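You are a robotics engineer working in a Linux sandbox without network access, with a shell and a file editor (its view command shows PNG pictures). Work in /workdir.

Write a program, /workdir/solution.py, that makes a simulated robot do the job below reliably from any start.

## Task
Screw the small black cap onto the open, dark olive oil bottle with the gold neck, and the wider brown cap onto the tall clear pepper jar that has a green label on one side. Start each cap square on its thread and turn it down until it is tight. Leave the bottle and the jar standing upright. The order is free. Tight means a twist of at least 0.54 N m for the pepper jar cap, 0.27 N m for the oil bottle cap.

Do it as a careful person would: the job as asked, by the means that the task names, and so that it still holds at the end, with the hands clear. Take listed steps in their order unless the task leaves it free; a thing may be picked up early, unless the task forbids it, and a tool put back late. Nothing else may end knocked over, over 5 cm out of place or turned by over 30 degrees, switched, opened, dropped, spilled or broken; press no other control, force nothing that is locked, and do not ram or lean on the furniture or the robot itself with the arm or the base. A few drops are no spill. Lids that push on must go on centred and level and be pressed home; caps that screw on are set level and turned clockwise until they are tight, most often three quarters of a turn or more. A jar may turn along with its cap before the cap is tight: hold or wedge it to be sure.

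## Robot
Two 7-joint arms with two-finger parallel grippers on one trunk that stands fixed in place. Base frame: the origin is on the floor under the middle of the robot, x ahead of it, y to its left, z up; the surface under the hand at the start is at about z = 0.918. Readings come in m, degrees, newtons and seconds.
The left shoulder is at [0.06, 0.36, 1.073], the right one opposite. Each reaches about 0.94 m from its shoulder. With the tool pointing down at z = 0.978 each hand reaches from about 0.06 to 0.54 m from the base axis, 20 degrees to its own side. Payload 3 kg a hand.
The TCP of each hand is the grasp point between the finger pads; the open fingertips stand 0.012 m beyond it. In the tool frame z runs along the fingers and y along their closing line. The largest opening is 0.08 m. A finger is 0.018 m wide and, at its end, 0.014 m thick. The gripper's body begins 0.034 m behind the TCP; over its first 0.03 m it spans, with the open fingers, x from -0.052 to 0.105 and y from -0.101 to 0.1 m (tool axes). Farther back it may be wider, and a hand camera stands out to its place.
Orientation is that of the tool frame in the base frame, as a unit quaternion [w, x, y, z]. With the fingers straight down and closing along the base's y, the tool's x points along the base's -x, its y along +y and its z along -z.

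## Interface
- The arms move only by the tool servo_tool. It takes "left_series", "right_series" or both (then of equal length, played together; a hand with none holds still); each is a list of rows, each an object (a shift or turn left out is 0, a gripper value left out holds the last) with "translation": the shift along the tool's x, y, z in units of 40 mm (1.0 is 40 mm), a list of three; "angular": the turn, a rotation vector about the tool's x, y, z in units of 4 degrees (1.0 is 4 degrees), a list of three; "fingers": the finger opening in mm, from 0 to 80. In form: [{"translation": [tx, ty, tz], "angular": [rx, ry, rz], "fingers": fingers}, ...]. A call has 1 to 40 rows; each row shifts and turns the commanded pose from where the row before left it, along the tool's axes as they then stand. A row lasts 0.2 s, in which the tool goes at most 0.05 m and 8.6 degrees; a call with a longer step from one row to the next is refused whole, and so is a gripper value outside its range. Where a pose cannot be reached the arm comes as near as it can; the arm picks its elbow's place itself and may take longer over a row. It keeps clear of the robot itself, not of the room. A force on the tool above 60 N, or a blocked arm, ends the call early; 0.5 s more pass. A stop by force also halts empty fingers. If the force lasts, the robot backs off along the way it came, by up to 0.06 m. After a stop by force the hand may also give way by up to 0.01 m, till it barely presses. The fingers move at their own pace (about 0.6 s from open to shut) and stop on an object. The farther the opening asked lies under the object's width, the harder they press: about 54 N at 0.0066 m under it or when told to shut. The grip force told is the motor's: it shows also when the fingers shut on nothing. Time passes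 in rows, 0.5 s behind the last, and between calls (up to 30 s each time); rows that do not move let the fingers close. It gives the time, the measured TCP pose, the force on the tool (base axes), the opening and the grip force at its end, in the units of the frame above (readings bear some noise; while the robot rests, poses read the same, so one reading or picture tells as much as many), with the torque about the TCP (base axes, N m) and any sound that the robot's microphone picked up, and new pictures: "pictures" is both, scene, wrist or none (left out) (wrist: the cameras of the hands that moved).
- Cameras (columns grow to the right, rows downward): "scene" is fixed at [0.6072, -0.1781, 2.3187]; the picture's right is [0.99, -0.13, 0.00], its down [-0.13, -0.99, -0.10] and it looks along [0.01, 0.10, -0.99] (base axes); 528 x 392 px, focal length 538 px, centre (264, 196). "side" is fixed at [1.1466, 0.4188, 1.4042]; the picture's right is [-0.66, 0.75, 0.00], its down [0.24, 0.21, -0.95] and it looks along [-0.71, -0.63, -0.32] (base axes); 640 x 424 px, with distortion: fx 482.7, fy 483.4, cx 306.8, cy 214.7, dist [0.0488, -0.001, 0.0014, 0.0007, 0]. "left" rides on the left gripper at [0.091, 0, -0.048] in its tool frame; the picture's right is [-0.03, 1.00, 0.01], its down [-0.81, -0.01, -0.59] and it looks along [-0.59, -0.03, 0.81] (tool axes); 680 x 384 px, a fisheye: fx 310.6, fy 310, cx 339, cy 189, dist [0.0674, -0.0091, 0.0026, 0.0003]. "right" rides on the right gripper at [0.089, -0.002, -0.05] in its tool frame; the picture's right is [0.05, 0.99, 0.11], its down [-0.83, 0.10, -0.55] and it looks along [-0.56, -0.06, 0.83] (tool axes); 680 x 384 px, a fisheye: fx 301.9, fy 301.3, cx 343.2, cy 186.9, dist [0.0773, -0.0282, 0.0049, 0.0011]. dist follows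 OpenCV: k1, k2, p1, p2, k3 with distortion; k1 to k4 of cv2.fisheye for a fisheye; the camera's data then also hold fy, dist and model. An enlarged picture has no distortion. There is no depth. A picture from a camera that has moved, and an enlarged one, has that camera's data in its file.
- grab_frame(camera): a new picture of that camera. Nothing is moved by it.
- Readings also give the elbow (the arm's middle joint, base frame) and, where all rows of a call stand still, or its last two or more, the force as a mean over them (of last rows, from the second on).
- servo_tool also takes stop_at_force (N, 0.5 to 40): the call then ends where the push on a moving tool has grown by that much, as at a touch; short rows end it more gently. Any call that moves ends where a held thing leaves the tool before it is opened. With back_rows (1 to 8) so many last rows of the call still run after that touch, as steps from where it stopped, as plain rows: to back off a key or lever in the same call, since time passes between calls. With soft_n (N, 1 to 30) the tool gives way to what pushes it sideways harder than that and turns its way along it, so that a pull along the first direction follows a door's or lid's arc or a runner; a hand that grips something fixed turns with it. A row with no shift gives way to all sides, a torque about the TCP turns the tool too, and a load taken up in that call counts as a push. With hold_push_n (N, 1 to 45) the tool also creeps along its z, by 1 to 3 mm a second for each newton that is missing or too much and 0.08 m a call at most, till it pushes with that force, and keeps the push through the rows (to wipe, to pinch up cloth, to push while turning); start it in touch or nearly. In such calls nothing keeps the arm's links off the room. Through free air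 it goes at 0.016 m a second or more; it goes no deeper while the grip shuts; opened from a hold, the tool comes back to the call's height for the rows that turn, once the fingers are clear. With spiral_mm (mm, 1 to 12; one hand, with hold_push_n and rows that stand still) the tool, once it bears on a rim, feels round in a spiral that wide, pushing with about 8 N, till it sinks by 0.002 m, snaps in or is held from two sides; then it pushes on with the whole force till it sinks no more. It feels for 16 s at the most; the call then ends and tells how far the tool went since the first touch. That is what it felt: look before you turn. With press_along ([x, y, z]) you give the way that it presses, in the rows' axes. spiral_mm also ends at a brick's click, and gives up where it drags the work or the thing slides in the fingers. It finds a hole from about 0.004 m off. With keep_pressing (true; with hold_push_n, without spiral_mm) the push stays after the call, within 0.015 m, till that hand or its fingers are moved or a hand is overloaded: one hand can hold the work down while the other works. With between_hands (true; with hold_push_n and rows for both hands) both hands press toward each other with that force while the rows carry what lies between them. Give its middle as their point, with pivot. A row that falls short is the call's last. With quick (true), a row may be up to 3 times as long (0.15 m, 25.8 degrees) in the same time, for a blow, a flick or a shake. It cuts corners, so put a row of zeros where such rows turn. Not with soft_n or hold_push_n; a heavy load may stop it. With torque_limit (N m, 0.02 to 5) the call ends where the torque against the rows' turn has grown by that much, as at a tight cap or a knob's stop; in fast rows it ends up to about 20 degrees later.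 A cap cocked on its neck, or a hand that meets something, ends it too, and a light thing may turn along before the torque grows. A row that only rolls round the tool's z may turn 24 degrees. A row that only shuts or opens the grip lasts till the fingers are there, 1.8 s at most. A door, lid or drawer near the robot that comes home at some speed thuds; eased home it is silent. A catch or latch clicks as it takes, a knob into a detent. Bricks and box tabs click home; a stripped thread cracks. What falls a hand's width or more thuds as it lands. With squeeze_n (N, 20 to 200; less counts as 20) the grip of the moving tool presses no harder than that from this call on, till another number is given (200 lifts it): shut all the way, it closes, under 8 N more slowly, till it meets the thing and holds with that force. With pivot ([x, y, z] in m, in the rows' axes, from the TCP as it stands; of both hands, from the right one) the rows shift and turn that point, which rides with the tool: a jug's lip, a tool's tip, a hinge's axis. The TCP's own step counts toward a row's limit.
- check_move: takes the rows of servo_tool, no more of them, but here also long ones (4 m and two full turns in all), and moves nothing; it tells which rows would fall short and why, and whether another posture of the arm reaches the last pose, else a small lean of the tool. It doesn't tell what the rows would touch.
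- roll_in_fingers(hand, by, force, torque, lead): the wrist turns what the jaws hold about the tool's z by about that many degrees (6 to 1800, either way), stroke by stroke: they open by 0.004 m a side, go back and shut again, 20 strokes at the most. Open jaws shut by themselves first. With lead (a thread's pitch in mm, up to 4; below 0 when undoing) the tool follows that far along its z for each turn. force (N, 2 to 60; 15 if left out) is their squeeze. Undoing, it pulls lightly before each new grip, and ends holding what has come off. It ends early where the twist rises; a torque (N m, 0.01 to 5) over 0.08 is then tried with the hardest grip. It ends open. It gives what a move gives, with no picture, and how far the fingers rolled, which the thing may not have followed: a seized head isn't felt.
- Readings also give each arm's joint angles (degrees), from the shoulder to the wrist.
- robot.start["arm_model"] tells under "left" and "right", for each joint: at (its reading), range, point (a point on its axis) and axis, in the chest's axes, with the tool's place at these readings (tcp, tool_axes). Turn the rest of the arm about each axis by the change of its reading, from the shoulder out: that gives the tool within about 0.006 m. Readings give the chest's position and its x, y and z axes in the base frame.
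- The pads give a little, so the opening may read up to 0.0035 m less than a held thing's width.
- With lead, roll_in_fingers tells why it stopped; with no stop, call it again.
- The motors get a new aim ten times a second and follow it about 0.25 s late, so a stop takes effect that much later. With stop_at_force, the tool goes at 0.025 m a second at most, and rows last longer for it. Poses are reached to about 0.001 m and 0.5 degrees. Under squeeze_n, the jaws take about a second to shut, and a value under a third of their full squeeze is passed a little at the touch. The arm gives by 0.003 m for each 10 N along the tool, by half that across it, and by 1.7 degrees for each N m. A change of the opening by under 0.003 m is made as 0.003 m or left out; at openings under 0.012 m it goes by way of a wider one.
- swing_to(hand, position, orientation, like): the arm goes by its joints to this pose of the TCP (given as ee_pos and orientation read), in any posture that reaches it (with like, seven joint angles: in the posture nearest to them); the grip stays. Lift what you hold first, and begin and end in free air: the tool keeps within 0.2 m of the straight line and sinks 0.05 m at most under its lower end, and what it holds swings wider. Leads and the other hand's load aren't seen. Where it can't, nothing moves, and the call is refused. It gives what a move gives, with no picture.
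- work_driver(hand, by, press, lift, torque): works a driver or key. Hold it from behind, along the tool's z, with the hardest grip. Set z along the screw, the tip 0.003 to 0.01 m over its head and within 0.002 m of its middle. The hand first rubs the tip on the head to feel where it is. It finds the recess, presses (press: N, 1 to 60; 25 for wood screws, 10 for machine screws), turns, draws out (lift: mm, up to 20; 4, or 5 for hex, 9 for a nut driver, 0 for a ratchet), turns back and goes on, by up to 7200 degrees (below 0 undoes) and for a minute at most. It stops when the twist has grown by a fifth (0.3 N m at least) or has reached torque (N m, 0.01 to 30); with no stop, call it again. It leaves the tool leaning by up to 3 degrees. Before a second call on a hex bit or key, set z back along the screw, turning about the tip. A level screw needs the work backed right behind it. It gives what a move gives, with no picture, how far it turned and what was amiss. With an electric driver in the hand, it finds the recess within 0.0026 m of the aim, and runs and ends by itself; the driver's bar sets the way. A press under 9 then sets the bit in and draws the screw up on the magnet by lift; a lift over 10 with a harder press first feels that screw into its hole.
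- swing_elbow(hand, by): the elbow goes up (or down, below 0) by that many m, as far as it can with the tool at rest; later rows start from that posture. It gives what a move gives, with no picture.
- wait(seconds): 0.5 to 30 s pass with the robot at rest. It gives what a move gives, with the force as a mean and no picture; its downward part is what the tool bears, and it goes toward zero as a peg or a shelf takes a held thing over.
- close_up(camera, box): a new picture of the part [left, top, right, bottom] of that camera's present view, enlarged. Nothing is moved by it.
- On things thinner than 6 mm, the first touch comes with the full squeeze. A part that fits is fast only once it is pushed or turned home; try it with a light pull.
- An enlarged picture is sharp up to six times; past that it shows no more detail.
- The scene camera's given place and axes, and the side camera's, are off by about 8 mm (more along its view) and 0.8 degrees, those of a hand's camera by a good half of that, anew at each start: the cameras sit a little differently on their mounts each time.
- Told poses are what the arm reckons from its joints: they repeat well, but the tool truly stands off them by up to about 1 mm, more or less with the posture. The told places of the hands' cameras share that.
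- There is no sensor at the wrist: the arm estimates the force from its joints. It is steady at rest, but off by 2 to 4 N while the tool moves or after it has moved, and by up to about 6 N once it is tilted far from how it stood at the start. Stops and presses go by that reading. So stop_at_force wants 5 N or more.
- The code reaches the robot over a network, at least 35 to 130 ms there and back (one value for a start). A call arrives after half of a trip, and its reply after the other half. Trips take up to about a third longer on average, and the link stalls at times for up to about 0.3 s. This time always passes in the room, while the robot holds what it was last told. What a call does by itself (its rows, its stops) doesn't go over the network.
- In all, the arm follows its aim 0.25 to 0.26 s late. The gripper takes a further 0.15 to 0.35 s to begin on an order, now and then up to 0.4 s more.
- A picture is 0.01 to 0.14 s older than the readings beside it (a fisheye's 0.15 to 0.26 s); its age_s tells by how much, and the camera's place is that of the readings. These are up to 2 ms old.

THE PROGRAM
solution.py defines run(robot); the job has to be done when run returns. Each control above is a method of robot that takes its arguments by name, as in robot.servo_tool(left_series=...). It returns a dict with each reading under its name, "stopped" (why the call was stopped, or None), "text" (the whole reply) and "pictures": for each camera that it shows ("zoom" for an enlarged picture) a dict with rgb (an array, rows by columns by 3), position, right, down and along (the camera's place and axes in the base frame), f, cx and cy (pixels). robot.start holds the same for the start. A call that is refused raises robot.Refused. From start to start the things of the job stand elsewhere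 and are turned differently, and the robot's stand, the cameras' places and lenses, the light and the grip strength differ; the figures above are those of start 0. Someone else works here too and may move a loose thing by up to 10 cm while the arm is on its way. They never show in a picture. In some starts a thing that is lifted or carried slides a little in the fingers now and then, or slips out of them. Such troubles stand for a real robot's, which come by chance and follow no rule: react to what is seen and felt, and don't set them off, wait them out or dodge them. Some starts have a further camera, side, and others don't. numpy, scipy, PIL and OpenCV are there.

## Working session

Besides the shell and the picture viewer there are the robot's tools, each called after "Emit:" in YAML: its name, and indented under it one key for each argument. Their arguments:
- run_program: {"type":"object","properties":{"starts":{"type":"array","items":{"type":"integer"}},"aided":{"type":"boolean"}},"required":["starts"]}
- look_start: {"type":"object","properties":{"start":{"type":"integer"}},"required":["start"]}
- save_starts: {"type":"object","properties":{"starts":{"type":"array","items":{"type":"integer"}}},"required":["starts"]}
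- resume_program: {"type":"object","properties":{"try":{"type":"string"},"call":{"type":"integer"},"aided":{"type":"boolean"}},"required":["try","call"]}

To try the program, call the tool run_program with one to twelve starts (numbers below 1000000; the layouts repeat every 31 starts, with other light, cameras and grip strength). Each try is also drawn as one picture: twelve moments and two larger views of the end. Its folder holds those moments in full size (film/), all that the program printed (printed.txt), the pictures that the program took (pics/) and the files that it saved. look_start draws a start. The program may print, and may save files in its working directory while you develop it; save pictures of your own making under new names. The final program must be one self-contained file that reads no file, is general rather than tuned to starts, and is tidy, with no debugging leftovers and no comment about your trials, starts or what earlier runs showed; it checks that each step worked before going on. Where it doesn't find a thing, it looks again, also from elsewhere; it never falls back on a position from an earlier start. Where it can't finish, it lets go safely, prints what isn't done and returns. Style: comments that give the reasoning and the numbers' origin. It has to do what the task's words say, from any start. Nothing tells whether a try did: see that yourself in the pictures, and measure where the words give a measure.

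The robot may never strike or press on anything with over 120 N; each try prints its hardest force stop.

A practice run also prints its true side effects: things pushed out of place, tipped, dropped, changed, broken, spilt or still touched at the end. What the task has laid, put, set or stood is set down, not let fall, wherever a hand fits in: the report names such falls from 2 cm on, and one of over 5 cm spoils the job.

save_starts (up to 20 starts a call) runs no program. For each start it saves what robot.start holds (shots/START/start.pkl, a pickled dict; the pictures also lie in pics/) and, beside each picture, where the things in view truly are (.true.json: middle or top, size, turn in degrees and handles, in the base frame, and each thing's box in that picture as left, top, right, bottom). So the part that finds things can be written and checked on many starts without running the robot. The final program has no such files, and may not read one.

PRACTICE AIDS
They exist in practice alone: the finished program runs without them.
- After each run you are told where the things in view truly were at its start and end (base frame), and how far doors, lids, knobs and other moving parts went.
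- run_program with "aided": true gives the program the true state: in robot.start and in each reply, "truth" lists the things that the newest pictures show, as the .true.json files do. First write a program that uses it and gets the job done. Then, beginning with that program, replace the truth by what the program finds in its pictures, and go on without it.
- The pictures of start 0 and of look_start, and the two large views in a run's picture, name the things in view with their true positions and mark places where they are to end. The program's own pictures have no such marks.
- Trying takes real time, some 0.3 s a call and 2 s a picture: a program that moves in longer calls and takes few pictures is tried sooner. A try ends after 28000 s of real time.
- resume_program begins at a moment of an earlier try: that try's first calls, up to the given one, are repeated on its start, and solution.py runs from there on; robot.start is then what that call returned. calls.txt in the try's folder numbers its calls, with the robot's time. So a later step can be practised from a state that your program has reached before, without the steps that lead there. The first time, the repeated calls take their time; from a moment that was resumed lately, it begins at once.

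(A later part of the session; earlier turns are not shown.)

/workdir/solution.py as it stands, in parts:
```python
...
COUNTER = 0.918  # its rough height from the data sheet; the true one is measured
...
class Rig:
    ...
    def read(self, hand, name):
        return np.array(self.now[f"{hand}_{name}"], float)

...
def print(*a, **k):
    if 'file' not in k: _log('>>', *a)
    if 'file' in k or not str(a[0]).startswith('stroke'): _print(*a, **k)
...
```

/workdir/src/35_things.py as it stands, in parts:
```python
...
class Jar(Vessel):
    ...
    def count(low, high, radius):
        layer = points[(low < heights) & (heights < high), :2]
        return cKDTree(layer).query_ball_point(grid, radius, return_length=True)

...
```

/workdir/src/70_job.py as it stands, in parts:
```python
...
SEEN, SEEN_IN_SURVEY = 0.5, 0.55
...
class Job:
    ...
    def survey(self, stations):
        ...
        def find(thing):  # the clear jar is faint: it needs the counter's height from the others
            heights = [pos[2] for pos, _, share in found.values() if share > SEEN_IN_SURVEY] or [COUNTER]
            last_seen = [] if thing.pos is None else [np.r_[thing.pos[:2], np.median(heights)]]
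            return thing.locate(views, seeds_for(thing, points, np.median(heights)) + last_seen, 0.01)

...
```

```bash
cd /workdir && python - <<'E'
p='src/70_job.py'
s=open(p).read()
old="""            heights = [pos[2] for pos, _, share in found.values() if share > SEEN_IN_SURVEY] or [COUNTER]
"""
new="""            heights = [pos[2] for other, (pos, _, share) in found.items()
                       if share > SEEN_IN_SURVEY and not other.perched] or [COUNTER]
"""
assert s.count(old)==1
open(p,'w').write(s.replace(old,new))
E
./build.sh && awk 'length>120' solution.py; python -c "import ast;ast.parse(open('solution.py').read())"; python -m pyflakes solution.py 2>&1 | head; wc -l solution.py; grep -n "open(\|pickle\|imwrite\|trace\b" solution.py | head; cat src/10_head.py src/35_things.py
```

```text
1855 solution.py
python3.13: No module named pyflakes
1855 solution.py
928:    def trace(self, hand, q, poses, gap, but):
960:        path, costs = self.trace(hand, found.q, [(tcp + share * found.away, found.tool) for share in (0.4, 1)],
1029:        found.path, costs = self.trace(hand, found.q, poses, vessel.cap.opening, things + [OTHER[hand]])
1088:            path, costs = self.trace(hand, found.q, poses, 0.08, vessel.parts())
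1661:            _, costs = self.planner.trace(hand, rig.read(hand, "joint angles")[None], poses, 2 * cap.radius,
"""Screw the two loose caps onto the olive oil bottle and the pepper jar.

The hand cameras first survey the counter: that calibrates their mounts, finds the four things and
maps what stands round them.  Then, for each vessel: carry it to a spot that both arms can work
at (only if they cannot where it stands), set its cap on, hold its body with one hand while the
other turns the cap to its stop, and put it back.  Every pose is chosen from many candidates by
its clearance and its joint margins, and every thing is measured afresh before it is touched.

Lengths are in metres and angles in degrees unless a name says otherwise.
"""
import copy
import itertools
from contextlib import contextmanager, suppress

import cv2
import numpy as np
from scipy import ndimage, sparse
from scipy.interpolate import interp1d
from scipy.optimize import least_squares
from scipy.sparse.csgraph import dijkstra
from scipy.spatial import cKDTree
from scipy.spatial.distance import cdist
from scipy.spatial.transform import Rotation

HANDS = ("left", "right")
OTHER = {"left": "right", "right": "left"}
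UP = np.array([0.0, 0.0, 1.0])


class Trouble(Exception):
    """A step did not work; the caller lets go, looks again and makes a new plan."""


class Caught(Exception):
    """A finger does not come off a cap, so the arms have to stay where they are."""


# ---------------------------------------------------------------------------------------------
# Small geometry.  Everything broadcasts over leading axes, so thousands of poses go at once.
# ---------------------------------------------------------------------------------------------

def dot(a, b):
    return np.einsum("...i,...i->...", a, b)


def norm(v):
    return np.sqrt(dot(v, v))


def unit(v):
    return v / (norm(v)[..., None] + 1e-12)


def vec(*parts):
    return np.stack(np.broadcast_arrays(*parts), -1).astype(float)


def wrap(angle, period=360):
    return (angle + period / 2) % period - period / 2


def heading(yaw):
    return vec(np.cos(np.radians(yaw)), np.sin(np.radians(yaw)), 0)


def bearing(v):
    return np.degrees(np.arctan2(v[..., 1], v[..., 0]))


def turned(v, axis, angle):
    c, s = np.cos(np.radians(angle))[..., None], np.sin(np.radians(angle))[..., None]
    return v * c + np.cross(axis, v) * s + axis * dot(axis, v)[..., None] * (1 - c)


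def tool_axes(yaw, pitch, flip=1):
    """Tool frame with a level closing line, pointing to `yaw` and `pitch` under the horizon.

    With flip = 1 the camera is on the lower (or rear) side, with flip = -1 opposite.
    """
    yaw, pitch, flip = np.broadcast_arrays(yaw, pitch, flip)
    y = heading(yaw + 90.0)
    z = turned(heading(yaw), y, pitch)
    y = y * flip[..., None]
    return np.stack([np.cross(y, z), y, z], -1)


# ---------------------------------------------------------------------------------------------
# The four things.  Their nominal measures were taken with the hand cameras and the jaws; how large
# they truly are is measured against those.  An outline is an array of edge pieces, each with four
# vectors: its place, its direction, the way to its inside, and the mix of red, green and blue that
# is higher inside than outside.
# ---------------------------------------------------------------------------------------------

GRID = vec(*np.mgrid[-3:4, -3:4].reshape(2, -1), 0)
THREAD = 270  # degrees from a thread's start to its end: the task's three quarters of a turn
LEAD = 0.0036 / 360  # how far the caps sink for each degree
SLIDE = 0.022  # room that is left under a load, in case it slides: the length of a finger's pad
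DARK, WHITE, GOLD, GREEN = np.array([(-1, -1, -1), (1, 1, 1), (3, 1, -3), (-4, 2.5, -1)]) / 3


def pieces(place, direction, inward, tint):
    return np.stack(np.broadcast_arrays(place, direction, inward, tint), -2).reshape(-1, 4, 3)


def line(start, end, inward, tint, count):
    start, end = np.array(start, float), np.array(end, float)
    return pieces(start + (end - start) * (np.arange(count)[:, None] + 0.5) / count,
                  unit(end - start), inward, tint)


def section(x, y, corner, count):
    """Points evenly round a rounded rectangle (or circle), and the outward normals there."""
    out = heading(np.linspace(0.25, 360.25, 721))
    points = corner * out + np.sign(out) * (x - corner, y - corner, 0)
    run = np.r_[0, np.cumsum(norm(np.diff(points, axis=0)))]
    even = interp1d(run, np.c_[points, out], axis=0)(np.linspace(0, run[-1], count, endpoint=False))
    return even[:, :3], even[:, 3:]


def ring(eye, shape, height, inward, tint, rim=True):
    """A section with its inside above (1) or below (-1).  A rim is an outline where just one of
    its two faces is turned to the eye; a painted line shows on the near side."""
    points, out = shape
    facing = dot(unit((eye - points) * (1, 1, 0)), out)
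    near_side = (eye[2] - height) * inward > 0 or not rim
    return pieces(points + height * UP, vec(-out[:, 1], out[:, 0], 0), inward * UP - rim * out,
                  tint)[facing > 0.1 if near_side else facing < -0.1]


def flanks(eye, shape, low, high, tint, count):
    """The two upright lines along which the eye grazes a prism."""
    points, out = shape
    aside = wrap(bearing(eye - points) - bearing(eye))
    return np.vstack([line(points[i] + low * UP, points[i] + high * UP, -out[i], tint, count)
                      for i in (aside.argmin(), aside.argmax())])


def past(outline, eye, radius, *heights):
    """The pieces that level discs of that radius, on the axis at those heights, do not hide."""
    for height in heights:
        place = outline[:, 0]
        share = (height - place[:, 2]) / (eye[2] - place[:, 2])
        through = place + share[:, None] * (eye - place)
        outline = outline[(abs(share - 0.5) >= 0.5) | (norm(through[:, :2]) > radius)]
    return outline


class Thing:
    """pos is the middle of its foot (None: not found); its axis leans by tilt toward its yaw."""
    square = False
    tilt = 0
    perched = False  # true of a cap that lies on its vessel's mouth, but not on the thread
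    any_contrast = 0  # what an edge counts for that is not of the expected colours
    doubts = 0  # looks that failed although it had not moved

    def __init__(self, name, *solids):
        """Each solid is a prism from the foot up: half its x, half its y, corner radius, top."""
        self.name, self.solids = name, solids
        self.pos, self.yaw = None, 0.0
        self.resize(1.0)

    def resize(self, size):
        (x, y, corner, _), self.size = self.solids[0], size
        self.radius, self.height = size * (np.hypot(x - corner, y - corner) + corner), size * self.solids[-1][3]

    def put(self, pos, yaw):
        self.pos, self.yaw = pos, yaw

    def axes(self, yaw):
        return Rotation.from_euler("yz", (self.tilt, yaw), degrees=True).as_matrix()

    def shows_yaw(self):
        return self.square or self.tilt > 0

    def distance(self, points):
        to = (points - self.pos) @ self.axes(self.yaw) / self.size
        gaps = []
        for x, y, corner, top in self.solids:
            side = norm(np.maximum(abs(to[..., :2]) - (x, y) + corner, 0)) - corner
            end = abs(to[..., 2] - top / 2) - top / 2
            gaps.append(np.hypot(np.maximum(side, 0), np.maximum(end, 0)))
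        return self.size * np.min(gaps, 0)

    def in_view(self, view, pos, yaw):
        """The outline in the room, as `view` would see it with the thing at that place."""
        spin = self.axes(yaw)
        eye = (view.pos - pos) @ spin / self.size
        outline = self.outline(eye)
        outline = outline[abs(dot(unit(eye - outline[:, 0]), outline[:, 1])) < 0.98]  # else seen end on
        place, direction, inward = np.moveaxis(outline[:, :3] @ spin.T, 1, 0)
        place = pos + self.size * place
        across = unit(np.cross(place - view.pos, direction))
        return place, direction, across * np.sign(dot(across, inward))[:, None], outline[:, 3]

    def shown(self, view):
        """The share of its outline that is in the picture and not hidden."""
        return sample(view.soft, view.project(self.in_view(view, self.pos, self.yaw)[0]))[:, 3].mean()

    def search(self, views, seeds):
        """The best few places near the seeds, by the contrast across the outline there."""
        shifts, tried = 0.005 * GRID, []
        for seed, yaw in itertools.product(seeds, np.arange(0.0, 360, 12) if self.shows_yaw() else [self.yaw]):
            score = 0
            for view in views:
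                place, _, across, tint = self.in_view(view, seed, yaw)
                inner, outer = (sample(view.soft, view.project(place + side * across + shifts[:, None]))
                                for side in (0.004, -0.004))
                contrast = dot(np.log((inner[..., :3] + 30) / (outer[..., :3] + 30)), tint)
                score = score + (np.tanh(contrast / 0.2) * inner[..., 3] * outer[..., 3]).mean(1)
            tried.append((score.max(), seed + shifts[score.argmax()], yaw))
        return [entry[1:] for entry in sorted(tried, key=lambda entry: -entry[0])[:4]]

    def edges(self, view, pos, yaw, span):
        """Outline points, rays to the strongest fitting edge within `span` of each, and the
        outline's direction; also the size of a pixel there, and how many points are in sight."""
        place, direction, across, tint = self.in_view(view, pos, yaw)
        pixel = norm(place - view.pos) / view.focal[0]
        steps = np.linspace(-1, 1, 41)
        reach = np.maximum(span, 3 * pixel)[:, None]
        probes = place[:, None] + (steps * reach)[..., None] * across[:, None]
        half = (np.maximum(0.7 * pixel[:, None], reach / 20) * across)[:, None]
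        inner, outer = (sum(sample(view.soft, view.project(probes + side * half + along * direction[:, None]))
                            for along in (-0.0005, 0, 0.0005)) / 3 for side in (1, -1))
        seen = np.minimum(inner, outer)[..., 3].min(1) > 0.5
        change = (inner - outer)[..., :3]
        rise = np.maximum(dot(change, tint[:, None]), self.any_contrast * norm(change))
        top = (rise * (1 - 0.5 * steps ** 2))[:, 1:-1].argmax(1) + 1
        before, peak, after = (rise[np.arange(len(top)), top + k] for k in (-1, 0, 1))
        found = seen & (peak > 2.5) & (abs(steps[top]) < 0.9)  # 2.5 grey levels are above the grain
        offset = steps[top] + 0.05 * np.clip((after - before) / (2 * abs(2 * peak - before - after) + 1e-6), -2, 2)
        rays = unit(place + offset[:, None] * reach * across - view.pos)
        return place[found], rays[found], direction[found], pixel[found], seen.sum()

    def fit(self, views, pos, yaw, z_spread, spans=(0.006, 0.004, 0.002, 0.0015)):
        """Move the outline onto the pictures' edges: place, yaw and the share of it that fits.  That
        is taken from the best third of the views, since other things may hide it in the rest."""
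        z = pos[2]
        for span in spans:
            found = [self.edges(view, pos, yaw, span) for view in views]
            place, rays, direction, pixel = (np.concatenate(part) for part in list(zip(*found))[:4])
            if len(place) < 8:
                return pos, yaw, 0.0
            owner = np.repeat(range(len(views)), [len(f[0]) for f in found])
            eyes = np.array([view.pos for view in views])[owner]
            normal = unit(np.cross(rays, direction)) / np.hypot(0.5 * pixel, span / 6)[:, None]

            def misses(change):
                moved = turned(place - pos, UP, self.shows_yaw() * change[3]) + pos + change[:3]
                return dot(moved - eyes, normal)

            def costs(change):
                miss = misses(change)  # Cauchy's loss, so that foreign edges hardly pull
                return np.r_[np.sign(miss) * np.sqrt(np.log1p(miss ** 2)),
                             change / (0.01, 0.01, 0.01, 15), (pos[2] + change[2] - z) / z_spread]

            change = least_squares(costs, np.zeros(4), x_scale=(1e-3, 1e-3, 1e-3, 1)).x
            fitting = abs(misses(change)) < 2
            pos, yaw = pos + change[:3], yaw + self.shows_yaw() * change[3]
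        shares = np.bincount(owner, fitting, len(views)) / [f[4] + 5 for f in found]
        best = np.sort(shares)[len(views) * 2 // 3:]
        return pos, yaw, best.mean() - self.any_contrast / 5  # that lets more fit by chance

    def risen(self, view, pos, rises):
        """Its place, if it is either still at pos or higher by one of `rises`.  In one picture a
        small rise looks like a shift to the side, which is much less likely: a millimetre of that
        counts as 0.06 of the outline.  If in doubt, it has stayed."""
        fits = [self.fit([view], pos + rise * UP, self.yaw, 0.002 if rise else 0.0003) for rise in (0, *rises)]
        scores = [share - 60 * norm((place - pos)[:2]) for place, _, share in fits]
        return fits[np.argmax(scores) if max(scores) > scores[0] + 0.1 else 0][0]

    def locate(self, views, seeds, z_spread):
        """The best fit near the seeds; a square thing is then tried with each of its sides forward."""
        def best(starts):
            return max((self.fit(views, *start, z_spread) for start in starts), key=lambda fit: fit[2])

        pos, yaw, _ = best(self.search(views, seeds))
        return best((pos, yaw + turn) for turn in range(0, 360, 90 if self.square else 360))


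class Cap(Thing):
    any_contrast = 0.4  # a lit side, or dark wood behind it, turns the contrast round
    grasp = hangs = None  # while it is in a hand: how it was picked, and its foot in tool axes
    suspect = False  # whether it may be upside down, which its outline does not tell

    def __init__(self, name, radius, height):
        super().__init__(name, (radius, radius, radius, height))
        # Both edges are rounded off, so their outlines lie a little inside the wall's.
        self.wall, self.edge = (section(r, r, r, 36) for r in (radius, 0.975 * radius))
        self.opening = min(2 * radius + 0.024, 0.08)  # of the fingers, to come and go

    def sphere(self, pos):
        return pos[None] + self.height / 2 * UP, np.array([np.hypot(self.radius, self.height / 2)])

    def locate_on(self, views, mouth, tilts):
        """The best fit if it has fallen onto that mouth; it takes on the tilt of that fit."""
        fits = {}
        for self.tilt in tilts:
            fits[self.tilt] = self.locate(views, [mouth, mouth - self.height / 2 * UP], 0.01)
        self.tilt = max(fits, key=lambda tilt: fits[tilt][2])
        return fits[self.tilt]

    def outline(self, eye):
        top = self.height / self.size
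        return np.vstack([ring(eye, self.edge, 0, 1, DARK), ring(eye, self.edge, top - 0.0005, -1, DARK),
                          flanks(eye, self.wall, 0, top, DARK, 5)])


class Vessel(Thing):
    """seat is the height of the cap's lower edge once it sits on the thread, twist what the task
    calls tight (N m).  A grip is (height, how far the TCP stays short of the axis, width).  tilts
    are those at which its cap can lie on its mouth: one much wider than the neck can hang askew."""
    home = None  # the place and yaw that it has to end at
    capped = tight = False
    wound = 0.0  # by how much its cap has been turned since it was set on
    failures = 0

    def at_home(self):
        """Within the task's 5 cm and 30 degrees, less what the measuring may be off by."""
        return norm(self.pos - self.home[0]) < 0.04 and abs(wrap(self.yaw - self.home[1])) < 22

    def gauge(self, views, pos, yaw):
        """Size it and its cap by the outline that fits best with its foot at pos.  That is known to
        2 mm, so finer steps than 2 percent, or a change that gains little, would only add noise."""
        shares = {}
        for percent in range(-8, 9, 2):
            self.resize(1 + percent / 100)
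            shares[self.size] = self.fit(views, pos, yaw, 1e-5)[2] + 0.08 * (percent == 0)
        for thing in (self, self.cap):
            thing.resize(max(shares, key=shares.get))

    def parts(self):
        return [self, self.cap] if self.capped else [self]

    def lifting_grips(self):
        """A cap bears the vessel only once it is screwed down."""
        top = [self.cap_grip] if self.tight else [] if self.capped else [self.mouth_grip]
        return top + self.neck_grips + self.body_grips[-1:]

    def cap_offset(self):
        return self.size * (self.seat - self.tight * THREAD * LEAD) * UP

    def put(self, pos, yaw):
        self.pos, self.yaw = pos, yaw
        if self.capped:
            self.cap.pos = pos + self.cap_offset()

    def outline(self, eye):
        own = self.bare_outline(eye)
        if not self.capped:
            return own
        offset, (radius, _, _, height) = self.cap_offset() / self.size, self.cap.solids[0]
        cap = self.cap.outline(eye - offset)
        cap[:, 0] += offset
        own = own[own[:, 0, 2] < self.seat - 0.005]
        return np.vstack([past(own, eye, radius + 0.001, offset[2], offset[2] + height), cap])

    @contextmanager
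    def imagined(self, pos, yaw, capped):
        """For planning: as if it stood there."""
        truly = self.pos, self.yaw, self.capped, self.cap.pos
        self.capped = capped
        self.put(pos, yaw)
        try:
            yield
        finally:
            self.pos, self.yaw, self.capped, self.cap.pos = truly


class Bottle(Vessel):
    seat, twist, square, tilts = 0.2305, 0.27, False, [0]
    body_grips = [(height, 0.003, 0.052) for height in (0.11, 0.135)]
    neck_grips, mouth_grip, cap_grip = [(0.208, 0, 0.0266)], (0.234, 0, 0.026), (0.24, 0, 0.0304)
    body, band, finish = (section(r, r, r, 72) for r in (0.0248, 0.0135, 0.0123))

    def __init__(self):
        super().__init__("oil bottle", (0.026, 0.026, 0.026, 0.16), (0.02, 0.02, 0.02, 0.178),
                         (0.0133, 0.0133, 0.0133, 0.243))
        self.cap = Cap("black cap", 0.0152, 0.019)

    def bare_outline(self, eye):
        """Black body and finish, and the gold band between them; from right above, just the lip."""
        if unit(eye - self.height * UP)[2] > 0.96:
            return ring(eye, self.band, 0.239, -1, DARK)[::2]
        return np.vstack([
            ring(eye, self.body, 0, 1, DARK)[::6], flanks(eye, self.body, 0.005, 0.14, DARK, 6),
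            ring(eye, self.band, 0.1927, 1, GOLD, rim=False)[::2],
            ring(eye, self.band, 0.2272, -1, GOLD, rim=False)[::2], flanks(eye, self.band, 0.193, 0.227, GOLD, 6),
            flanks(eye, self.finish, 0.228, 0.243, DARK, 4), ring(eye, self.finish, 0.243, -1, DARK)[::4]])


class Jar(Vessel):
    seat, twist, square, tilts = 0.179, 0.54, True, [0, *range(15, 61, 5)]
    body_grips = [(height, short, 0.068) for height in (0.105, 0.13) for short in (0.009, 0.015)]
    neck_grips, mouth_grip, cap_grip = [], (0.187, 0, 0.045), (0.192, 0, 0.0615)
    glass, corns = section(0.0303, 0.0345, 0.0125, 144), section(0.0285, 0.0315, 0.015, 24)
    shoulder = section(0.0293, 0.0325, 0.0175, 32)
    # Half the width, y at the sides and in the middle, lower and upper edge, colour.
    green, white = (0.027, -0.0314, -0.0356, 0.0315, 0.136, GREEN), (0.0182, 0.036, 0.036, 0.03, 0.13, WHITE)

    def __init__(self):
        super().__init__("pepper jar", (0.032, 0.036, 0.012, 0.162), (0.022, 0.025, 0.012, 0.197))
        self.cap = Cap("brown cap", 0.0312, 0.024)

    def bare_outline(self, eye):
        """The glass, which is a little darker than what is behind it, most of all at the shoulder
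        from above; the peppercorns in it; the green label; and, from its front, the white one."""
        parts = [flanks(eye, self.glass, 0.02, 0.15, DARK, 8), ring(eye, self.glass, 0.001, 1, DARK)[::7],
                 ring(eye, self.corns, 0.0173, -1, DARK)]
        if unit(eye - 0.166 * UP)[2] > 0.6:
            parts.append(ring(eye, self.shoulder, 0.166, -1, DARK))
        for x, y_side, y, low, high, tint in [self.green] + [self.white] * int(eye[1] > 0.04):
            if abs(eye[1] - y) > 0.12 * norm(eye - 0.08 * UP):  # else it is seen edge on
                parts += [line((s * x, y_side, low), (s * x, y_side, high), (-s, 0, 0), tint, 8) for s in (1, -1)]
                parts += [line((-0.016, y, z), (0.016, y, z), s * UP, tint, 6) for z, s in ((low, 1), (high, -1))]
        outline = np.vstack(parts)
        for x, _, y, low, high, _ in (self.green, self.white):  # they hide what is behind them
            place = outline[:, 0]
            share = (y - place[:, 1]) / (eye[1] - place[:, 1])
            through = place + share[:, None] * (eye - place) - (0, y, (low + high) / 2)
            behind = (abs(share - 0.5) < 0.5) & (abs(y - place[:, 1]) > 0.005)
            outline = outline[~(behind & (abs(through) < (x + 0.001, 1, (high - low) / 2 + 0.003)).all(1))]
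        return outline


def seeds_for(thing, points, counter):
    """Places where the room's edge points cluster like the thing's upper part, with none above."""
    heights = points[:, 2] - counter
    grid = np.mgrid[0.2:1.1:0.005, -0.8:0.8:0.005].reshape(2, -1).T

    def count(low, high, radius):
        layer = points[(low < heights) & (heights < high), :2]
        return cKDTree(layer).query_ball_point(grid, radius, return_length=True)

    low, top = 0.6 * thing.height - 0.02, thing.height + 0.015
    score = count(low, top, thing.radius + 0.005) / (
        count(low, top, thing.radius + 0.02) + 3 * count(top + 0.01, 1, 0.8 * thing.radius) + 60)
    seeds = []
    for _ in range(8):
        seeds.append(np.r_[grid[score.argmax()], counter])
        score[norm(grid - seeds[-1][:2]) < 0.025] = 0
    return seeds
```

```bash
cd /workdir && cp solution.py out/final_v4.py && rm -rf /tmp/src_v4 && cp -r src /tmp/src_v4 && python - <<'E'
import numpy as np
rng=np.random.default_rng()
order=rng.permutation(31)
s=[int(k+31*rng.integers(400,32000)) for k in order]
for i in range(0,31,8): print(s[i:i+8],[x%31 for x in s[i:i+8]])
E
tail -5 solution.py; cat dev/ends.py
```

```text
[497244, 804623, 676519, 836542, 274657, 478666, 988697, 560423] [4, 18, 6, 7, 28, 26, 14, 5]
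[262754, 176462, 162045, 270368, 957388, 431622, 510869, 775802] [29, 10, 8, 17, 15, 9, 20, 27]
[786579, 420694, 44293, 176843, 824736, 702927, 784609, 452303] [16, 24, 25, 19, 12, 2, 30, 13]
[202670, 77956, 789054, 161035, 846675, 668608, 25762] [23, 22, 11, 21, 3, 0, 1]
    for cap in job.held("left") + job.held("right"):
        with suppress(Trouble):
            job.lay_down(cap)
    job.withdraw()
    print("Not done:", "; ".join(job.left_to_do()))
import sys,glob
from PIL import Image, ImageDraw
R=sorted(glob.glob(f'/workdir/runs/{sys.argv[1]}_start*'))
im=Image.new('RGB',(1920,300*((len(R)+1)//2)))
for i,r in enumerate(R):
    a=Image.open(r+'/film.png').convert('RGB'); a=a.crop((0,a.height-400,a.width,a.height)).resize((960,300),Image.LANCZOS); ImageDraw.Draw(a).text((2,2),r.split('start')[-1],fill=(255,255,0)); im.paste(a,(960*(i%2),300*(i//2)))
im.save('/tmp/m.png')
```

Emit:
run_program:
  starts: [497244,804623,676519,836542,274657,478666,988697,560423]

```text
start 497244: the program ran to its end; ended at 614 s after 326 calls; force stops 0; side effects: none; picture: runs/080_start497244/film.png
truly, at the start (base frame, m): olive oil bottle middle [0.96, 0.198, 1.045], turned 11.0 degrees; pepper jar middle [0.737, 0.361, 1.022], turned -131.0 degrees; squash half middle [0.411, 0.186, 1.005], turned 55.0 degrees; squash half middle [0.546, 0.219, 0.997], turned 61.0 degrees; ice cream scoop middle [0.451, 0.062, 0.979], turned 37.0 degrees; squash end middle [0.549, 0.324, 0.974], turned 51.0 degrees
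truly, at the end (base frame, m): olive oil bottle middle [0.961, 0.198, 1.045], turned 10.0 degrees; pepper jar middle [0.719, 0.365, 1.022], turned -128.0 degrees; glass lid middle [0.469, -0.329, 1.025], turned -143.0 degrees
truly, parts that move: salt jar lid turns from 0 (shut) to 125 (open) degrees: -0 at the start, -0 to -0 on the way, -0 at the end; salt jar clasp turns from 0 (shut) to 100 (open) degrees: 0 at the start, 0 to 0 on the way, 0 at the end; pan cupboard second drawer slides from 0 (shut) to 380 (open) mm: 0 at the start, 0 to 0 on the way, 0 at the end
The black cap is tight on the oil bottle: 0.67 N m after 273 degrees.
The brown cap is tight on the pepper jar: 0.96 N m after 272 degrees.

start 804623: the program ran to its end; ended at 568 s after 314 calls; force stops 0; side effects: none; picture: runs/080_start804623/film.png
truly, at the start (base frame, m): olive oil bottle middle [0.887, 0.155, 1.038], turned -142.0 degrees; pepper jar middle [0.752, 0.483, 1.015], turned -100.0 degrees; ice cream scoop middle [0.459, 0.046, 0.972], turned 36.0 degrees; squash end middle [0.56, 0.307, 0.967], turned 50.0 degrees; squash half middle [0.556, 0.201, 0.99], turned 60.0 degrees; squash half middle [0.42, 0.17, 0.995], turned 54.0 degrees; glass lid middle [0.458, -0.346, 1.025], turned 173.0 degrees; squash end middle [0.624, 0.288, 0.966], turned 12.0 degrees; carving board middle [0.489, 0.105, 0.936], turned 96.0 degrees; salt jar lid middle [0.763, -0.233, 0.996], turned to -0.0 degrees (shut 0.0, open 125.0); salt jar clasp middle [0.805, -0.225, 1.002], turned to 0.0 degrees (shut 0.0, open 100.0)
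truly, at the end (base frame, m): olive oil bottle middle [0.887, 0.162, 1.038], turned -144.0 degrees; pepper jar middle [0.759, 0.497, 1.015], turned -101.0 degrees; glass lid middle [0.458, -0.346, 1.025], turned 173.0 degrees
truly, parts that move: salt jar lid turns from 0 (shut) to 125 (open) degrees: -0 at the start, -0 to -0 on the way, -0 at the end; salt jar clasp turns from 0 (shut) to 100 (open) degrees: 0 at the start, 0 to 0 on the way, 0 at the end
The black cap is tight on the oil bottle: 0.48 N m after 272 degrees.
The brown cap is tight on the pepper jar: 0.98 N m after 273 degrees.

start 676519: the program ran to its end; ended at 359 s after 233 calls; force stops 0; side effects: none; picture: runs/080_start676519/film.png
truly, at the start (base frame, m): olive oil bottle middle [0.471, -0.044, 1.039], turned -28.0 degrees; pepper jar middle [0.593, -0.141, 1.016], turned -112.0 degrees; vinegar bottle cap middle [0.522, -0.276, 1.179], turned -157.0 degrees; paper bag middle [0.533, -0.27, 1.05]; paper towel roll middle [0.496, -0.489, 1.092], turned -158.0 degrees; vinegar bottle middle [0.522, -0.276, 1.052], turned -157.0 degrees; oil bottle cap middle [0.59, 0.087, 0.927], turned -67.0 degrees
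truly, at the end (base frame, m): olive oil bottle middle [0.474, -0.043, 1.039], turned -29.0 degrees; pepper jar middle [0.594, -0.142, 1.016], turned -112.0 degrees; vinegar bottle cap middle [0.522, -0.276, 1.179], turned -157.0 degrees; paper towel roll middle [0.496, -0.489, 1.092], turned -158.0 degrees; paper bag middle [0.533, -0.27, 1.05]
truly, parts that move: salt jar lid turns from 0 (shut) to 125 (open) degrees: -0 at the start, -0 to -0 on the way, -0 at the end; salt jar clasp turns from 0 (shut) to 100 (open) degrees: 0 at the start, 0 to 0 on the way, 0 at the end
The black cap is tight on the oil bottle: 0.60 N m after 274 degrees.
The brown cap is tight on the pepper jar: 0.81 N m after 263 degrees.

start 836542: the program ran to its end; ended at 533 s after 303 calls; force stops 0; side effects: none; picture: runs/080_start836542/film.png
truly, at the start (base frame, m): olive oil bottle middle [0.944, 0.227, 1.034], turned 149.0 degrees; pepper jar middle [0.644, 0.594, 1.011], turned -82.0 degrees; squash half middle [0.369, 0.245, 0.989], turned 58.0 degrees; squash half middle [0.502, 0.285, 0.986], turned 64.0 degrees; squash end middle [0.499, 0.391, 0.963], turned 54.0 degrees; ice cream scoop middle [0.416, 0.123, 0.967], turned 40.0 degrees; squash end middle [0.564, 0.376, 0.962], turned 16.0 degrees; carving board middle [0.442, 0.184, 0.932], turned 100.0 degrees
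truly, at the end (base frame, m): olive oil bottle middle [0.942, 0.227, 1.034], turned 149.0 degrees; pepper jar middle [0.64, 0.594, 1.011], turned -78.0 degrees; glass lid middle [0.458, -0.301, 1.02], turned -174.0 degrees
truly, parts that move: salt jar lid turns from 0 (shut) to 125 (open) degrees: -0 at the start, -0 to -0 on the way, -0 at the end; salt jar clasp turns from 0 (shut) to 100 (open) degrees: 0 at the start, 0 to 0 on the way, 0 at the end; pan cupboard second drawer slides from 0 (shut) to 380 (open) mm: 0 at the start, 0 to 0 on the way, 0 at the end; mixer speed dial turns from 0 (shut) to 120 (open) degrees: 0 at the start, 0 to 0 on the way, 0 at the end
The black cap is tight on the oil bottle: 0.67 N m after 271 degrees.
The brown cap is tight on the pepper jar: 0.89 N m after 273 degrees.

start 274657: the program ran to its end; ended at 531 s after 295 calls; force stops 0; side effects: none; picture: runs/080_start274657/film.png
truly, at the start (base frame, m): olive oil bottle middle [0.443, -0.075, 1.028], turned 120.0 degrees; pepper jar middle [0.665, -0.099, 1.005], turned -33.0 degrees; vinegar bottle cap middle [0.514, -0.254, 1.167], turned -158.0 degrees; paper bag middle [0.525, -0.247, 1.039]; vinegar bottle middle [0.514, -0.253, 1.041], turned -158.0 degrees; paper towel roll middle [0.501, -0.508, 1.084], turned -83.0 degrees; salt jar clasp middle [0.588, 0.331, 0.993], turned to 0.0 degrees (shut 0.0, open 100.0); salt jar lid middle [0.621, 0.358, 0.987], turned to -0.0 degrees (shut 0.0, open 125.0); oil bottle cap middle [0.597, 0.154, 0.916], turned -75.0 degrees; salt jar middle [0.621, 0.358, 0.943], turned -51.0 degrees; paper towel stand middle [0.501, -0.507, 1.075], turned -53.0 degrees
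truly, at the end (base frame, m): olive oil bottle middle [0.441, -0.077, 1.028], turned 119.0 degrees; pepper jar middle [0.663, -0.102, 1.005], turned -38.0 degrees; vinegar bottle cap middle [0.514, -0.254, 1.167], turned -158.0 degrees; paper towel roll middle [0.501, -0.508, 1.084], turned -83.0 degrees; oil bottle cap middle [0.441, -0.077, 1.144], turned -86.0 degrees
truly, parts that move: salt jar clasp turns from 0 (shut) to 100 (open) degrees: 0 at the start, 0 to 0 on the way, 0 at the end; salt jar lid turns from 0 (shut) to 125 (open) degrees: -0 at the start, -0 to -0 on the way, -0 at the end; food cupboard right door turns from 0 (shut) to 105 (open) degrees: 0 at the start, 0 to 0 on the way, 0 at the end
The black cap is tight on the oil bottle: 0.56 N m after 274 degrees.
Looking again, since the pepper jar is not where it should be.
The brown cap is tight on the pepper jar: 1.18 N m after 273 degrees.

start 478666: the program ran to its end; ended at 402 s after 265 calls; force stops 0; side effects: none; picture: runs/080_start478666/film.png
truly, at the start (base frame, m): olive oil bottle middle [0.446, -0.066, 1.03], turned 23.0 degrees; pepper jar middle [0.54, 0.039, 1.007], turned 75.0 degrees; vinegar bottle cap middle [0.49, -0.248, 1.169], turned -167.0 degrees; paper bag middle [0.502, -0.244, 1.041]; vinegar bottle middle [0.49, -0.247, 1.043], turned -167.0 degrees; paper towel roll middle [0.407, -0.456, 1.084], turned -82.0 degrees; salt jar clasp middle [0.742, 0.365, 0.995], turned to 0.0 degrees (shut 0.0, open 100.0); salt jar lid middle [0.77, 0.399, 0.989], turned to -0.0 degrees (shut 0.0, open 125.0)
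truly, at the end (base frame, m): olive oil bottle middle [0.444, -0.067, 1.03], turned 22.0 degrees; pepper jar middle [0.541, 0.038, 1.007], turned 74.0 degrees; vinegar bottle cap middle [0.49, -0.248, 1.169], turned -167.0 degrees; paper towel roll middle [0.407, -0.456, 1.084], turned -82.0 degrees; paper bag middle [0.502, -0.244, 1.041]
truly, parts that move: salt jar clasp turns from 0 (shut) to 100 (open) degrees: 0 at the start, 0 to 0 on the way, 0 at the end; salt jar lid turns from 0 (shut) to 125 (open) degrees: -0 at the start, -0 to -0 on the way, -0 at the end; food cupboard right door turns from 0 (shut) to 105 (open) degrees: 0 at the start, 0 to 0 on the way, 0 at the end
The black cap is tight on the oil bottle: 0.62 N m after 271 degrees.
The brown cap is tight on the pepper jar: 0.74 N m after 273 degrees.

start 988697: the program ran to its end; ended at 559 s after 292 calls; force stops 0; side effects: none; picture: runs/080_start988697/film.png
truly, at the start (base frame, m): olive oil bottle middle [0.882, 0.143, 1.028], turned 12.0 degrees; pepper jar middle [0.746, 0.444, 1.005], turned -88.0 degrees; ice cream scoop middle [0.427, 0.06, 0.962], turned 33.0 degrees; squash end middle [0.543, 0.315, 0.958], turned 47.0 degrees; salt jar lid middle [0.665, -0.254, 0.987], turned to -0.0 degrees (shut 0.0, open 125.0); squash half middle [0.533, 0.209, 0.98], turned 57.0 degrees; salt jar clasp middle [0.703, -0.233, 0.993], turned to 0.0 degrees (shut 0.0, open 100.0); squash half middle [0.396, 0.186, 0.985], turned 51.0 degrees; squash end middle [0.605, 0.292, 0.956], turned 9.0 degrees; carving board middle [0.461, 0.117, 0.927], turned 93.0 degrees; glass lid middle [0.403, -0.363, 1.018], turned -174.0 degrees; salt jar middle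 [0.665, -0.254, 0.943], turned 119.0 degrees; oil bottle cap middle [0.732, -0.061, 0.916], turned 73.0 degrees
truly, at the end (base frame, m): olive oil bottle middle [0.894, 0.142, 1.028], turned 9.0 degrees; pepper jar middle [0.741, 0.459, 1.005], turned -91.0 degrees; glass lid middle [0.403, -0.363, 1.018], turned -174.0 degrees
truly, parts that move: salt jar lid turns from 0 (shut) to 125 (open) degrees: -0 at the start, -0 to -0 on the way, -0 at the end; salt jar clasp turns from 0 (shut) to 100 (open) degrees: 0 at the start, 0 to 0 on the way, 0 at the end
The black cap is tight on the oil bottle: 0.80 N m after 274 degrees.
The brown cap is tight on the pepper jar: 1.14 N m after 271 degrees.

start 560423: the program ran to its end; ended at 358 s after 227 calls; force stops 0; side effects: none; picture: runs/080_start560423/film.png
truly, at the start (base frame, m): olive oil bottle middle [0.367, -0.061, 1.028], turned 81.0 degrees; pepper jar middle [0.719, -0.171, 1.005], turned -169.0 degrees; vinegar bottle cap middle [0.53, -0.311, 1.167], turned -166.0 degrees; paper bag middle [0.542, -0.306, 1.039]; vinegar bottle middle [0.53, -0.311, 1.04], turned -166.0 degrees; paper towel roll middle [0.474, -0.576, 1.079], turned -88.0 degrees; oil bottle cap middle [0.715, 0.084, 0.916], turned -113.0 degrees
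truly, at the end (base frame, m): olive oil bottle middle [0.368, -0.061, 1.028], turned 80.0 degrees; pepper jar middle [0.72, -0.168, 1.005], turned -170.0 degrees; vinegar bottle cap middle [0.53, -0.311, 1.167], turned -166.0 degrees; paper towel roll middle [0.474, -0.576, 1.079], turned -88.0 degrees; paper bag middle [0.542, -0.306, 1.039]
truly, parts that move: salt jar clasp turns from 0 (shut) to 100 (open) degrees: 0 at the start, 0 to 0 on the way, 0 at the end; salt jar lid turns from 0 (shut) to 125 (open) degrees: -0 at the start, -0 to -0 on the way, -0 at the end
The black cap is tight on the oil bottle: 0.72 N m after 277 degrees.
The brown cap is tight on the pepper jar: 0.82 N m after 274 degrees.
```

```bash
cd /workdir && python dev/ends.py 080 && cp /tmp/m.png /tmp/m080.png
```

```text
(no output)
```

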